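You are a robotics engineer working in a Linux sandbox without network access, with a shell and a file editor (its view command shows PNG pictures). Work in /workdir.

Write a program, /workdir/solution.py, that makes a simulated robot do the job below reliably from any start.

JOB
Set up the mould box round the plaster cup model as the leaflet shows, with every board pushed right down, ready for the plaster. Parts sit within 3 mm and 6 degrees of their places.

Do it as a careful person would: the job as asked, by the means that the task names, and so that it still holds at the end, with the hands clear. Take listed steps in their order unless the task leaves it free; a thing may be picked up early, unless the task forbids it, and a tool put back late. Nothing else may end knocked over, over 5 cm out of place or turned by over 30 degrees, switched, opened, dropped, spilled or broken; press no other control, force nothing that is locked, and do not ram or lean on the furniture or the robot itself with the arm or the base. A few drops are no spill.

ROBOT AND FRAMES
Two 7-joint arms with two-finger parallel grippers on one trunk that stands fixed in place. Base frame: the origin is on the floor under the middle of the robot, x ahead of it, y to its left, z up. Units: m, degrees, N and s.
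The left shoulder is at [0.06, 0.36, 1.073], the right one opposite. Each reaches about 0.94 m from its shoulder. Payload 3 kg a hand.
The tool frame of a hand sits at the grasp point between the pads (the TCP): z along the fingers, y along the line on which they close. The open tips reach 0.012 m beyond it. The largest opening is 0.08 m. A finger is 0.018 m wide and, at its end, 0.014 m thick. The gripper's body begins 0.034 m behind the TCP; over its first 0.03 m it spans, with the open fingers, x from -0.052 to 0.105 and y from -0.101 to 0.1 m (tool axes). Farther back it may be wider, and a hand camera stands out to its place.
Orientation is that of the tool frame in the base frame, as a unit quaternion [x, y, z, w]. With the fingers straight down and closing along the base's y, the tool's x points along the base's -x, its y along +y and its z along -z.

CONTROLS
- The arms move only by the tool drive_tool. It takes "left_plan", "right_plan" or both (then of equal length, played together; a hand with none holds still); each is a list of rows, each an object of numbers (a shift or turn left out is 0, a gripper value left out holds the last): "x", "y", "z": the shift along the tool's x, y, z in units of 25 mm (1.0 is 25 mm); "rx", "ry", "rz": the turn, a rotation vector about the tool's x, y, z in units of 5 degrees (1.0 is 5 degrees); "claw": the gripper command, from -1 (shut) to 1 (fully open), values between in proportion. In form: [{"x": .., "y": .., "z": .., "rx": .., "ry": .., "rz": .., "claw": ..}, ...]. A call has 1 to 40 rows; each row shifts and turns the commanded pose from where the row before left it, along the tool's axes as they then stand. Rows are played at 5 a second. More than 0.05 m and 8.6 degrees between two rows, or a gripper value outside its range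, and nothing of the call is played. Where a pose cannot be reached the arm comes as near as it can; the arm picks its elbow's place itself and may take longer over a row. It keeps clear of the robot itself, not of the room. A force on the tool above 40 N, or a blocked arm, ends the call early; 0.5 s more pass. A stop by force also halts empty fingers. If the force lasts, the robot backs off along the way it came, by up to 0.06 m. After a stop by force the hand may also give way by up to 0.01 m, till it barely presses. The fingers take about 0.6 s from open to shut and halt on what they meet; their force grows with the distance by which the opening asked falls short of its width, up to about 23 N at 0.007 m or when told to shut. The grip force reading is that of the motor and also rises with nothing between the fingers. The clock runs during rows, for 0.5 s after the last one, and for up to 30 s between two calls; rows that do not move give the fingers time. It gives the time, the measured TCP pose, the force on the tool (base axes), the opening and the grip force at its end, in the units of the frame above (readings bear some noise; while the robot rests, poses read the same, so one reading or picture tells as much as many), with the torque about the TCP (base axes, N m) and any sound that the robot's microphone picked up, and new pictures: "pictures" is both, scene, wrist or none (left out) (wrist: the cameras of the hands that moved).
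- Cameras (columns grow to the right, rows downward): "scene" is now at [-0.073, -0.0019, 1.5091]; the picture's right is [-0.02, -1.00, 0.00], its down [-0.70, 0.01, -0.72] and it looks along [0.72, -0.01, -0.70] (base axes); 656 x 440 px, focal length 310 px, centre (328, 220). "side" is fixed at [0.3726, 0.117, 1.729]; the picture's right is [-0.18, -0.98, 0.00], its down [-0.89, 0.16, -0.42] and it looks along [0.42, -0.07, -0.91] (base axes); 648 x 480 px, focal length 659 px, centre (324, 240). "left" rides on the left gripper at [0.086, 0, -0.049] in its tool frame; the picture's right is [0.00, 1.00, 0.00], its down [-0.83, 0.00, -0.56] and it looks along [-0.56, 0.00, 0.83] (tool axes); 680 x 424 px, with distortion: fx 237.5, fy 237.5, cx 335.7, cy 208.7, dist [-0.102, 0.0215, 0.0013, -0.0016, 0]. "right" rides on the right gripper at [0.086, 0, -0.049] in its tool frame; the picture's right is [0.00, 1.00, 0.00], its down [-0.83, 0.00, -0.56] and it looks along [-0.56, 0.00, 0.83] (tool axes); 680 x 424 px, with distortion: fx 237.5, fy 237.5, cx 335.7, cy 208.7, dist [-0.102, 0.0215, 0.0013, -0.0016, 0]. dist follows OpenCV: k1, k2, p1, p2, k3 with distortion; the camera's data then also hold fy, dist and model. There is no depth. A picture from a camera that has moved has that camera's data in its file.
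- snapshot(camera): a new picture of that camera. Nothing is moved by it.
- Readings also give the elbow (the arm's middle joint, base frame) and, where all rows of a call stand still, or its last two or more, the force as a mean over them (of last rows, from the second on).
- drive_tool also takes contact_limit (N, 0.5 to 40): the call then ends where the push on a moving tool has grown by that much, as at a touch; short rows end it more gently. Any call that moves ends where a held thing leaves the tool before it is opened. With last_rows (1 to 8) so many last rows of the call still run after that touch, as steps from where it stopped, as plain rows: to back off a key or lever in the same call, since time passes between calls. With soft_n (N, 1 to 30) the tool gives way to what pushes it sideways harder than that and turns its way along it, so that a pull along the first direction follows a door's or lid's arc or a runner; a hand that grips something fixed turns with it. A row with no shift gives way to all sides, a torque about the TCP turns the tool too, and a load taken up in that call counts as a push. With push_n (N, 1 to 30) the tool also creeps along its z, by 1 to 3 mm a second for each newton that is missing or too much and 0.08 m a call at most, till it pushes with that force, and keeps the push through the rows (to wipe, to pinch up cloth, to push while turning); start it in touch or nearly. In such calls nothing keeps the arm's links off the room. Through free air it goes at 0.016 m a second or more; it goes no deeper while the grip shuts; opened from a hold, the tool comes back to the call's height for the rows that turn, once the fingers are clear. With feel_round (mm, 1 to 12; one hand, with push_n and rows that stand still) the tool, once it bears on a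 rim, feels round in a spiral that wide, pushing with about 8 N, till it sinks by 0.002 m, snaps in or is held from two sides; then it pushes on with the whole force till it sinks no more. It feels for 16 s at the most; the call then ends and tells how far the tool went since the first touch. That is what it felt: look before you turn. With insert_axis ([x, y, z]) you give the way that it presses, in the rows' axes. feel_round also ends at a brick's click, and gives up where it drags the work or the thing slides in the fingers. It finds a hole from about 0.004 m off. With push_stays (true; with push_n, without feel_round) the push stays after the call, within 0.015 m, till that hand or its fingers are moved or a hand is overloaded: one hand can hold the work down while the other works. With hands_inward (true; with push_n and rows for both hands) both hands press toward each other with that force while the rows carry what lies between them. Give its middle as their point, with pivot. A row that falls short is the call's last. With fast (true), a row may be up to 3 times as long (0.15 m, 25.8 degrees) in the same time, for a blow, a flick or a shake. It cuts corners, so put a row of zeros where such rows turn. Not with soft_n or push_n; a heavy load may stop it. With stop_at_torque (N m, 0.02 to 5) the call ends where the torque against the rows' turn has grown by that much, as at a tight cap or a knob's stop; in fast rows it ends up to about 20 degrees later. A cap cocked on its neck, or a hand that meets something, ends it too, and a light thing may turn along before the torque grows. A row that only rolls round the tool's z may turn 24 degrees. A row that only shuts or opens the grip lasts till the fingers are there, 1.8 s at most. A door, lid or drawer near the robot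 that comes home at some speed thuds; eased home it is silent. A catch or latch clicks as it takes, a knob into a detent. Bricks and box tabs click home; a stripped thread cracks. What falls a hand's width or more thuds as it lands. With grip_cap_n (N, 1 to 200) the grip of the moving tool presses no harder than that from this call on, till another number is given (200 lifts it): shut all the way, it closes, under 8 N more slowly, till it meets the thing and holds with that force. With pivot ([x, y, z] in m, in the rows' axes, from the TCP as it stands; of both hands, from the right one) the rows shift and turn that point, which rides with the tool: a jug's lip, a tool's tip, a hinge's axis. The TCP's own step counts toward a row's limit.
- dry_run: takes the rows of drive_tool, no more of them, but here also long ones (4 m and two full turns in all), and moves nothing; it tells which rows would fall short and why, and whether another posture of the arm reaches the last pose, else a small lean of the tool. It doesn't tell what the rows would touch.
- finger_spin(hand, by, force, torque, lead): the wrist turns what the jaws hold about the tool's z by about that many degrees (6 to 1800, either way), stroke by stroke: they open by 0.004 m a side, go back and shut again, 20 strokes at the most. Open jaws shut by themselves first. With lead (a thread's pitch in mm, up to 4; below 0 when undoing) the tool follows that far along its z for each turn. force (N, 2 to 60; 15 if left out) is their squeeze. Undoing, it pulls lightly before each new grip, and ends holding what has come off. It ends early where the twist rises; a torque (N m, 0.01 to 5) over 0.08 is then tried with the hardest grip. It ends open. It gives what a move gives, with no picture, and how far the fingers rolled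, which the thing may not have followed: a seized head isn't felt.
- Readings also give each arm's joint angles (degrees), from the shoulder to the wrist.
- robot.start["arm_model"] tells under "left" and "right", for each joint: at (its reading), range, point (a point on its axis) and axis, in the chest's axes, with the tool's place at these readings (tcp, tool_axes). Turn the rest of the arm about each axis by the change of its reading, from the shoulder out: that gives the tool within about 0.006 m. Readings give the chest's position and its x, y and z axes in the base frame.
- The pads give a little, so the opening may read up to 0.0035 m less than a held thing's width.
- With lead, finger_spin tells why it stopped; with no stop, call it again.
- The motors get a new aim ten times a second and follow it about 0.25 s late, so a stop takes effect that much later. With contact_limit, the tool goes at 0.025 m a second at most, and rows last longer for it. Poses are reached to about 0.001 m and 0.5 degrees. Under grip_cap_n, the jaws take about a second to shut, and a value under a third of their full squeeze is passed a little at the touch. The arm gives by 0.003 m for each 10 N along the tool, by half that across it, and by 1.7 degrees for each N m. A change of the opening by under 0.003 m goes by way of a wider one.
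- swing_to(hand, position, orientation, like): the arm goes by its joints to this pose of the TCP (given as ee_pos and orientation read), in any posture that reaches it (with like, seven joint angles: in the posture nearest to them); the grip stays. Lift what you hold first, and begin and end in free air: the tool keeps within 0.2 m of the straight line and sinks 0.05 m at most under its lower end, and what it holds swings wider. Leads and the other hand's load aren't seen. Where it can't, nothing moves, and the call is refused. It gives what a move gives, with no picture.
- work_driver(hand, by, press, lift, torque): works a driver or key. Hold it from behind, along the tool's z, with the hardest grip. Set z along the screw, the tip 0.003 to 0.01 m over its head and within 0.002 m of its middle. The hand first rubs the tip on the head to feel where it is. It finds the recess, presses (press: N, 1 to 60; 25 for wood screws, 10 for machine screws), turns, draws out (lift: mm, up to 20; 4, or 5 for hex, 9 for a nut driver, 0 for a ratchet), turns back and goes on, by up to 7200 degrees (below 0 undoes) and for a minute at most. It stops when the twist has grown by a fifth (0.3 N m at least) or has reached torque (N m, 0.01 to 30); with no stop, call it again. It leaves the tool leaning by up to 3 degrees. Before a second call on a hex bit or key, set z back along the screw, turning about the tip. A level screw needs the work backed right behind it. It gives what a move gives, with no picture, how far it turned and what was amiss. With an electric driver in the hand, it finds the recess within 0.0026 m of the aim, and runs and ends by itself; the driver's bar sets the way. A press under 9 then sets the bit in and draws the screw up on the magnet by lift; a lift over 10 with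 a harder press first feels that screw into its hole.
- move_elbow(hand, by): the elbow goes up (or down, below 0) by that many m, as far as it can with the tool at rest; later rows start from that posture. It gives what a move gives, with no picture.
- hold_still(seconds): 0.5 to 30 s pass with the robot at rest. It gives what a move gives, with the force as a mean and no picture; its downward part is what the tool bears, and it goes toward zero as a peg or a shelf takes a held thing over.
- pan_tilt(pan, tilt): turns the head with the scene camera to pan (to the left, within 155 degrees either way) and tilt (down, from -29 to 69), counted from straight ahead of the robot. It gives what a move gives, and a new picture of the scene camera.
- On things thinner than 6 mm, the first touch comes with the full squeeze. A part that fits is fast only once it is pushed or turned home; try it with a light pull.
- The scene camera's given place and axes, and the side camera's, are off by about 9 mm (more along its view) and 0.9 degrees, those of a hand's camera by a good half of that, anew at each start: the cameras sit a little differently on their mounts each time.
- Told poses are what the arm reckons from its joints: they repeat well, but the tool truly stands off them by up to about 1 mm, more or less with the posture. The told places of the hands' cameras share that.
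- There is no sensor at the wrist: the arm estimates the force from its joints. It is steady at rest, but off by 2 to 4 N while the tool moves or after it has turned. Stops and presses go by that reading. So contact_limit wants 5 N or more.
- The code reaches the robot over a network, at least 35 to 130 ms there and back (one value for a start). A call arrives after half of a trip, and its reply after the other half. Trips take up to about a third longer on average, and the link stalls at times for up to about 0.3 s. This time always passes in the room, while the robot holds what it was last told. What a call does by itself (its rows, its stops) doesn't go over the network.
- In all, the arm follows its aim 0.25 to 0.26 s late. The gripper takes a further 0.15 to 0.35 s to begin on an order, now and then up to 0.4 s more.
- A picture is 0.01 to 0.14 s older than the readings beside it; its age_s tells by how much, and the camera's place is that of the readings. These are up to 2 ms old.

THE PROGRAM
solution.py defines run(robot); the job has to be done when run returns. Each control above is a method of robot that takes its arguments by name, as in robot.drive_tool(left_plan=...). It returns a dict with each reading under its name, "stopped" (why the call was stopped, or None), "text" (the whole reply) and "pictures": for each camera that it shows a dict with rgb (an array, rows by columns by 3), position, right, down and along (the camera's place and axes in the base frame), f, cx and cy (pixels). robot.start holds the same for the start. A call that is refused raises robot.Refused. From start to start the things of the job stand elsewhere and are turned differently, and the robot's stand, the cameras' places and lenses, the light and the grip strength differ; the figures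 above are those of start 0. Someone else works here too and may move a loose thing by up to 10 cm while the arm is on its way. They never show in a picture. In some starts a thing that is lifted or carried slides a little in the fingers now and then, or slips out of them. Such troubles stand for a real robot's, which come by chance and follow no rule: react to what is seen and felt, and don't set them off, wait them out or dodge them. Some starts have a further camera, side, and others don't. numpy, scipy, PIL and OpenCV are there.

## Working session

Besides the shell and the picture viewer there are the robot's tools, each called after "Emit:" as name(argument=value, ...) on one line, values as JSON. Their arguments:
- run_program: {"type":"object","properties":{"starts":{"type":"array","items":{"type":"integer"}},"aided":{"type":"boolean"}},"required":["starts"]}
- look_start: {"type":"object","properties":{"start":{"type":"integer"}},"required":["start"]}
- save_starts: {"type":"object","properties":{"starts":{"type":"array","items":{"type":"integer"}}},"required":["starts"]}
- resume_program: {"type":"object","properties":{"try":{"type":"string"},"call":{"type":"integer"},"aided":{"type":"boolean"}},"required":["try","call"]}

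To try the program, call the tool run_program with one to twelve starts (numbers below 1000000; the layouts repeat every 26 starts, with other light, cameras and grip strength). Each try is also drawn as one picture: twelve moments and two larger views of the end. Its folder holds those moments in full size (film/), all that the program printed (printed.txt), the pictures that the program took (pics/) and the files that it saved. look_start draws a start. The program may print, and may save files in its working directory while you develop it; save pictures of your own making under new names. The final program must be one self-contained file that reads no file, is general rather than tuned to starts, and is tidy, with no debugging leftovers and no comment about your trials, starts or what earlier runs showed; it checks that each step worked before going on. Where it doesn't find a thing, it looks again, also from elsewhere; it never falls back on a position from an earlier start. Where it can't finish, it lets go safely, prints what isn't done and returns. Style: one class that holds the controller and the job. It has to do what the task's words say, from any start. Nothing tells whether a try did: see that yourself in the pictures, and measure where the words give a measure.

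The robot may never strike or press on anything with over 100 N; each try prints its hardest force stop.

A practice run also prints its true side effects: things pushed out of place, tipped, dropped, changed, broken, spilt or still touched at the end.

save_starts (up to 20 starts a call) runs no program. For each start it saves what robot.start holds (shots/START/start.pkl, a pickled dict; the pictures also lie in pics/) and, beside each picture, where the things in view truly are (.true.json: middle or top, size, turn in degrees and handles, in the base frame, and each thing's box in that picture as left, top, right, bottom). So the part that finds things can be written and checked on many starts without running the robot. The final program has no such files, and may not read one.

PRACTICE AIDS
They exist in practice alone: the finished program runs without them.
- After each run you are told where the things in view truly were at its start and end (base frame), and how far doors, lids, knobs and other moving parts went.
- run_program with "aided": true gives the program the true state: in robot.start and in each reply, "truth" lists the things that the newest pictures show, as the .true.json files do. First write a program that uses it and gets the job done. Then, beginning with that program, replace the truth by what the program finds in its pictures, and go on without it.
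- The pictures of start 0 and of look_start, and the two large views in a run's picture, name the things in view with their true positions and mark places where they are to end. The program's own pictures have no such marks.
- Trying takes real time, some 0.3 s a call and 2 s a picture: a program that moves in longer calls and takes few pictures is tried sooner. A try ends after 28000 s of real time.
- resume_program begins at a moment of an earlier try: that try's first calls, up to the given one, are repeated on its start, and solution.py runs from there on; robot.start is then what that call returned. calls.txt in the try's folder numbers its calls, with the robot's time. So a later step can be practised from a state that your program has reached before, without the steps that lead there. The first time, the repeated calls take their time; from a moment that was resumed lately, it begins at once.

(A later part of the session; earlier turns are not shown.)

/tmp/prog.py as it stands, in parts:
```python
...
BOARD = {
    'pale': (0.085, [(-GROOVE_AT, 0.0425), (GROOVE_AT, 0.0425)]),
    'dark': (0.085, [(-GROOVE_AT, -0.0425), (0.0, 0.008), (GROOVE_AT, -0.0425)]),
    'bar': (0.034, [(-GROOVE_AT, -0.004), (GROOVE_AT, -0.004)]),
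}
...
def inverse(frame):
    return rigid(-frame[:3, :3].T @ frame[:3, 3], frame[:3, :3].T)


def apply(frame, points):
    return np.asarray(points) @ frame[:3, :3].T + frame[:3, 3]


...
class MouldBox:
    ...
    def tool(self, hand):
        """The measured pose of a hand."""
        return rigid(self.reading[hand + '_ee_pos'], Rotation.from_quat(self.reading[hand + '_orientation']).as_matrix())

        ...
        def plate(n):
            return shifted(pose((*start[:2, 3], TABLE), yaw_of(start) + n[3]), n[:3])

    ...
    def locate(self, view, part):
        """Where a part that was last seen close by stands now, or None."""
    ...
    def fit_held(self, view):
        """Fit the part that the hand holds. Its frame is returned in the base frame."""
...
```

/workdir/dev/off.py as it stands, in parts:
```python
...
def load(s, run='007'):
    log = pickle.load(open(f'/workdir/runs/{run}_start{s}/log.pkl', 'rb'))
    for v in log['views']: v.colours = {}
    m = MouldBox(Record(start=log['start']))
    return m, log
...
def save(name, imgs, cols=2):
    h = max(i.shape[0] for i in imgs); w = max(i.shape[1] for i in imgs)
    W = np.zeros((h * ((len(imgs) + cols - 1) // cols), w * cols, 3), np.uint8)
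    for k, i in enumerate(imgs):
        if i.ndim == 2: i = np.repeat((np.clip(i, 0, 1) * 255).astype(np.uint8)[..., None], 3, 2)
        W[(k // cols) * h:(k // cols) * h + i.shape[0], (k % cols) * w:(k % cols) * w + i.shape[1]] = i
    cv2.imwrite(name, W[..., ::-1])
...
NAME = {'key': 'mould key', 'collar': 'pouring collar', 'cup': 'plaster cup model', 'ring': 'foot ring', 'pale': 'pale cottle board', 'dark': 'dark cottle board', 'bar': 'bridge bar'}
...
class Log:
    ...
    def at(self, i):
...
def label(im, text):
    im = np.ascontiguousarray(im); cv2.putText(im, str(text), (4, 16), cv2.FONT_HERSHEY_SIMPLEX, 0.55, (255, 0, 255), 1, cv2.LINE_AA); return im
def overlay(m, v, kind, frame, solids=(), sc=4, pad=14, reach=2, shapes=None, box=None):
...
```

View /tmp/m.png

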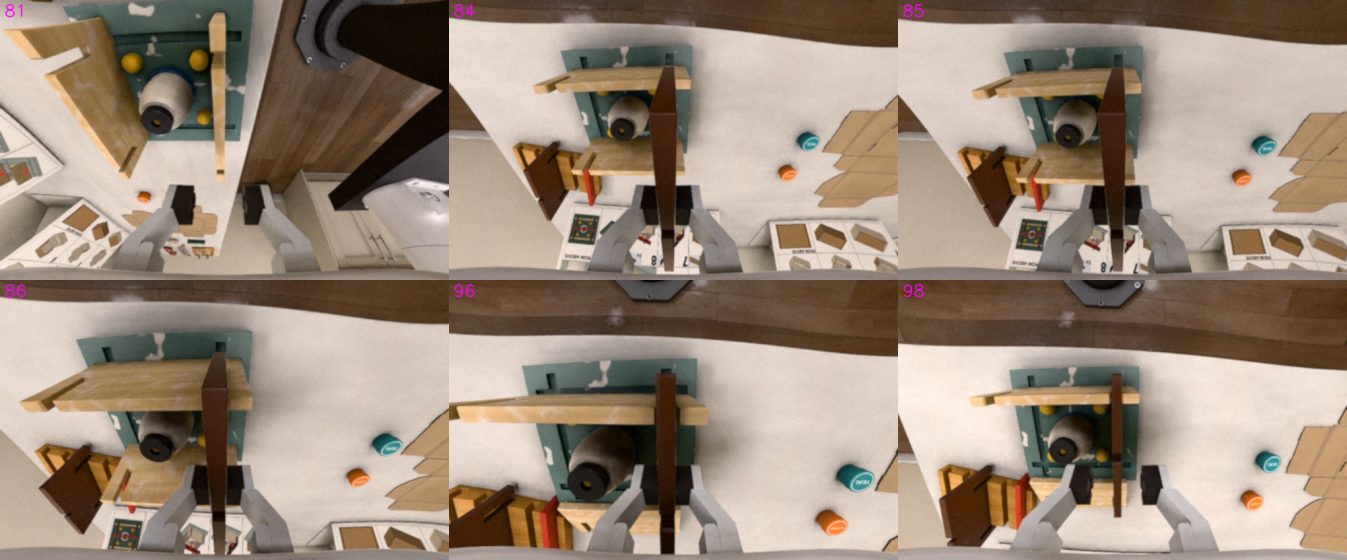

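```bash
cd /workdir/dev && cat > t18.py <<'E'
from off import *
import re
run=sys.argv[1]; kinds=sys.argv[2].split(',')
rows=[]
for d in sorted(glob.glob(f'/workdir/runs/{int(run):03d}_start*')):
    s=d.split('start')[1]; L=Log(run,s); vi=None
    for l in open(d+'/notes.txt'):
        w=l.split()
        if w[0]=='[view': vi=int(w[1]); continue
        if w[2]=='STEP': kind=w[3]; step=l
        if w[2]=='PUSH' and w[3]=='0' and kind in kinds:
            e=L.log[vi]; m,v=L.at(vi); m.note=lambda *a:None
            g0=L.log[vi-2]['state']['load'].grip
            st=L.log[vi+1]['state']; ld=st['load']; plate=st['plate']
            H=BOARD[kind][0]/2 if kind in BOARD else {'key':.008,'collar':.006,'cup':.026,'ring':.005}[kind]
            out=[]
            tp=[t for t in e['truth'] if t['name']=='casting plate'][0]['centre']
            for g in (ld.grip,g0):
                fr=v.tool@inverse(g); c=apply(fr,(0,0,H))
                t=min((t for t in e['truth'] if t['name']==NAME[kind]),key=lambda t:np.linalg.norm(t['centre']-c))
                out.append(fr[:3,:3].T@(t['centre']-c)*1e3)
            pe=fr[:3,:3].T@np.r_[tp[:2]-plate[:2,3],0]*1e3
            pitch=np.degrees(np.arcsin((inverse(ld.grip)[:3,:3].T@inverse(g0)[:3,:3])[0,2]))
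            print(s,kind,'along %3.0f'%(g0[0,3]*1e3),'used',out[0].round(1),'hover',out[1].round(1),'plate',pe[:2].round(1),'rel %.1f %.1f'%tuple((out[0]-pe)[:2]),'pitch %.1f'%pitch,'| %.0f'%(1e3*float(w[5])))
            rows.append(np.r_[out[0],out[1],pe[:2],(out[0]-pe)[:2],(out[1]-pe)[:2]])
print(np.mean(rows,0).round(2),np.std(rows,0).round(2))
E
python t18.py 9 dark; python t18.py 9 bar;  python t18.py 9 pale | tail -1;  python t18.py 9 key | tail -1
```

```text
104 dark along -18 used [-0.8 -0.1 -0.1] hover [ 0.  -0.1 -0.3] plate [-0.7  0.1] rel -0.1 -0.1 pitch 0.5 | 4
104 dark along  18 used [-0.7  0.2  0.4] hover [-0.1  0.1 -0.1] plate [-0.2 -0.6] rel -0.5 0.8 pitch 0.2 | 3
104 dark along  18 used [-1.3  0.4  0.3] hover [-1.   0.4 -0.3] plate [-0.6  0.7] rel -0.7 -0.3 pitch 0.2 | -0
106 dark along -18 used [-1.9  0.3  1.8] hover [-0.5 -0.1  0.3] plate [-0.1 -0.2] rel -1.8 0.5 pitch -2.0 | -1
106 dark along -17 used [-1.6  0.   1. ] hover [-0.9 -0.1 -0.2] plate [ 0.3 -0.8] rel -1.9 0.8 pitch -1.2 | 36
107 dark along  18 used [-0.3  0.6  0.1] hover [-0.1  0.6 -0.2] plate [-0.5  0.9] rel 0.3 -0.3 pitch 0.4 | 3
107 dark along  18 used [-0.4 -0.4  0.2] hover [-0.3 -0.4  0.1] plate [ 0.2 -0.8] rel -0.6 0.4 pitch 0.1 | 2
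108 dark along -18 used [-0.6 -0.3  0.4] hover [-0.2 -0.3  0.5] plate [ 0.2 -0.3] rel -0.8 -0.0 pitch 0.1 | 35
108 dark along -18 used [-0.8  0.5  0.2] hover [-0.   0.2  0.3] plate [ 0.4 -0. ] rel -1.2 0.5 pitch 0.7 | 36
108 dark along -17 used [-0.4  0.2 -0. ] hover [0.6 0.2 0.1] plate [-0.1 -0.3] rel -0.3 0.5 pitch 0.1 | -0
109 dark along  18 used [ 0.6 -2.  -0. ] hover [ 0.2 -0.3 -0.3] plate [-0.9  0.3] rel 1.5 -2.2 pitch 0.3 | 5
109 dark along  18 used [-0.3 -2.   0.3] hover [-0.4 -0.6 -0.1] plate [ 0.5 -0.5] rel -0.8 -1.5 pitch 0.4 | 4
109 dark along  18 used [-0.4 -1.9  0. ] hover [ 0.1 -0.4 -0.3] plate [-0.2  0.1] rel -0.2 -2.0 pitch 0.3 | 5
109 dark along  18 used [-0.5 -1.7  0.4] hover [-1.1 -0.4  0. ] plate [-0.4  0. ] rel -0.1 -1.7 pitch 0.3 | 4
110 dark along -18 used [-0.1 -0.4  0.1] hover [ 0.2 -0.2  0.1] plate [-0.6 -1.1] rel 0.5 0.6 pitch 0.1 | 1
110 dark along -18 used [-1.9 -0.7  0.2] hover [-1.3 -0.5  0. ] plate [-0.4 -1.3] rel -1.4 0.6 pitch 0.3 | -1
111 dark along  18 used [-0.1 -1.1 -0.3] hover [-0.2 -0.6 -0.2] plate [-0.2 -0.6] rel 0.1 -0.6 pitch 0.3 | 3
111 dark along -18 used [-1.6  0.8  0.4] hover [-0.6  0.8  0.1] plate [-1.1  0.1] rel -0.5 0.7 pitch 0.3 | 40
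112 dark along  18 used [-0.7  0.7  0.6] hover [-0.6  1.   0.4] plate [-0.5  0.4] rel -0.1 0.3 pitch 0.1 | 4
112 dark along  18 used [-0.1  0.4 -0.5] hover [-0.7  0.8 -0.1] plate [-0.7 -0. ] rel 0.6 0.4 pitch 0.4 | 0
113 dark along  18 used [-0.7 -0.5  0.4] hover [-0.5 -0.1  0.1] plate [-0.9 -0.8] rel 0.2 0.3 pitch 0.3 | -0
113 dark along  18 used [-1.7 -0.8  0.8] hover [-0.9 -0.4  0.3] plate [-0.4 -0.6] rel -1.3 -0.2 pitch 0.4 | 40
115 dark along -18 used [-2.   0.7  0.2] hover [-1.5  0.4  0.2] plate [-1.9  1.4] rel -0.1 -0.6 pitch 0.0 | 3
115 dark along -19 used [-1.4  0.3 -0.4] hover [-0.5 -0.1 -0.7] plate [-0.1  0.7] rel -1.3 -0.3 pitch 0.7 | -1
[-0.82 -0.28  0.26 -0.43 -0.   -0.01 -0.38 -0.12 -0.45 -0.16 -0.05  0.12] [0.68 0.88 0.46 0.5  0.47 0.27 0.52 0.64 0.79 0.88 0.59 0.54]
104 bar along  35 used [-0.5 -0.2 -0.1] hover [-10.8  -0.1   0.5] plate [0.4 0.1] rel -0.9 -0.3 pitch -0.6 | -0
106 bar along  -1 used [-0.1  0.5 -0.5] hover [-0.3  0.4  0.3] plate [-0.8 -0.2] rel 0.7 0.7 pitch -0.4 | -0
107 bar along  69 used [-1.2  0.5 -0.4] hover [-0.1  0.7  0.5] plate [-0.1 -0.3] rel -1.0 0.8 pitch -0.5 | -1
108 bar along   1 used [-0.5 -0.5  0.5] hover [-0.6 -0.2  0.4] plate [-0.2 -0.7] rel -0.3 0.3 pitch -2.5 | -1
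109 bar along  53 used [ 1.5 -0.8 -0.3] hover [ 0.6 -0.6  0.3] plate [0.5 0.1] rel 1.0 -0.9 pitch 0.1 | -0
110 bar along  19 used [-0.4 -0.5 -0.9] hover [-0.2  0.1  0.1] plate [-1.  -0.1] rel 0.6 -0.4 pitch -0.7 | 0
111 bar along  -0 used [ 0.9  0.2 -0.7] hover [-0.   0.4  0.1] plate [ 0.3 -0.2] rel 0.6 0.4 pitch -0.4 | 0
112 bar along  53 used [-0.6 -0.6 -0.9] hover [ 0.4  0.1 -0.4] plate [ 1.  -0.5] rel -1.6 -0.0 pitch -0.3 | -1
113 bar along  69 used [ 3.5  0.2 -0.5] hover [-0.3  0.3  0.5] plate [-0.  -0.6] rel 3.5 0.8 pitch 0.3 | 4
[ 0.28 -0.12 -0.43 -1.27  0.12  0.25 -0.01 -0.27  0.29  0.15 -1.26  0.39] [1.36 0.45 0.41 3.4  0.36 0.27 0.61 0.27 1.4  0.55 3.54 0.5 ]
[ 0.11 -0.04 -0.46  0.13  0.08 -0.33  0.04  0.13  0.07 -0.16  0.09 -0.04] [0.58 0.44 0.73 0.35 0.34 1.36 0.51 0.6  0.69 0.54 0.54 0.52]
[-0.11  0.    0.01 -0.11  0.    0.01 -0.08  0.23 -0.02 -0.23 -0.02 -0.23] [0.55 0.45 0.34 0.55 0.45 0.34 0.49 0.5  0.6  0.42 0.6  0.42]
```

```bash
cd /workdir/dev && grep -n -A12 'STEP bar' ../runs/009_start{104,113,109}/notes.txt | grep -v 'plate\|grasp' | cut -d/ -f3- | sed 's/notes.txt//' | cut -c1-150 | grep -v PUSH | head -40
```

```text
009_start104/:338: 415  566.5 STEP bar ('right', 1.1716282278082069, ([0.036 , 0.    , 0.0315]), 7.016709298534876e-15)
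009_start104/-339-      [view 119 call 417]
009_start104/-340- 417  569.8 hover bar [ 0.0104 -0.0003  0.    ]
009_start104/-342-      [view 120 call 421]
009_start104/-343- 421  575.0 taken [-0.0062 -0.     -0.0013 -0.      0.0122 -0.0028] 1.0000
009_start104/-344-      [view 121 call 424]
009_start104/-345- 424  581.1 held [-0.0066  0.     -0.0007 -0.0001  0.024  -0.0018] 1.0000 0.0086
009_start104/-347-      [view 122 call 426]
009_start104/-348- 426  582.5 held [-0.0036  0.      0.0008 -0.     -0.013   0.0006] 1.0000 0.0086
--
009_start113/:262: 323  479.8 STEP bar ('right', 1.709175887353609, ([0.0696, 0.    , 0.0329]), 9.999999999999995)
009_start113/-263-      [view 96 call 325]
009_start113/-264- 325  483.6 hover bar [-0.0004  0.0003  0.    ]
009_start113/-266-      [view 97 call 329]
009_start113/-267- 329  489.2 taken [-0.0007  0.0003  0.0007 -0.     -0.0075  0.0024] 1.0000
009_start113/-268-      [view 98 call 332]
009_start113/-269- 332  496.1 held [-0.002   0.0004  0.0008 -0.     -0.0063  0.0027] 0.8723 0.0084
009_start113/-271-      [view 99 call 334]
009_start113/-272- 334  497.8 held [-0.0019 -0.0001  0.0006 -0.      0.0007  0.0006] 0.8723 0.0084
--
009_start109/:470: 554  793.2 STEP bar ('right', 1.5176911738259424, ([0.0536, 0.    , 0.0329]), 9.999999999999995)
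009_start109/-471-      [view 162 call 556]
009_start109/-472- 556  796.9 hover bar [-0.0012  0.0001  0.    ]
009_start109/-474-      [view 163 call 560]
009_start109/-475- 560  802.3 taken [-0.0033  0.0002  0.0007 -0.0004 -0.0175  0.0036] 0.8800
009_start109/-476-      [view 164 call 563]
009_start109/-477- 563  808.4 held [-0.0001  0.0002  0.0004 -0.      0.0007 -0.0001] 0.8800 0.0086
009_start109/-479-      [view 165 call 565]
009_start109/-480- 565  810.0 held [-0.0009  0.      0.0002  0.0001 -0.0022  0.0001] 0.8600 0.0086
```

```bash
cd /workdir/dev && cat > t17.py <<'E'
from off import *
ims=[]
for a in sys.argv[2:]:
    s,i=a.split(':'); L=Log(sys.argv[1],s); m,v=L.at(int(i))
    if m.load is None:
        p=[q for q in m.loose if q.kind=='bar'][0]; fr=m.locate(v,p); kind='bar'; print(a,p.frame[:3,3],fr[:3,3],[t['centre'] for t in L.log[int(i)]['truth'] if t['name']==NAME[kind]])
    else: fr=m.fit_held(v).frame; kind=m.load.kind
    ims.append(label(overlay(m,v,kind,fr,sc=2,box=(270,0,410,424)),a))
save('/tmp/m.png',ims,6)
E
python t17.py 9 104:119 104:120 104:121 113:96 113:97 113:98
```

```text
104:119 [ 0.7598 -0.079   0.746 ] [ 0.7702 -0.0793  0.746 ] [[0.759, -0.078, 0.763]]
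113:96 [ 0.7501 -0.0686  0.746 ] [ 0.7496 -0.0683  0.746 ] [[0.749, -0.069, 0.763]]
```

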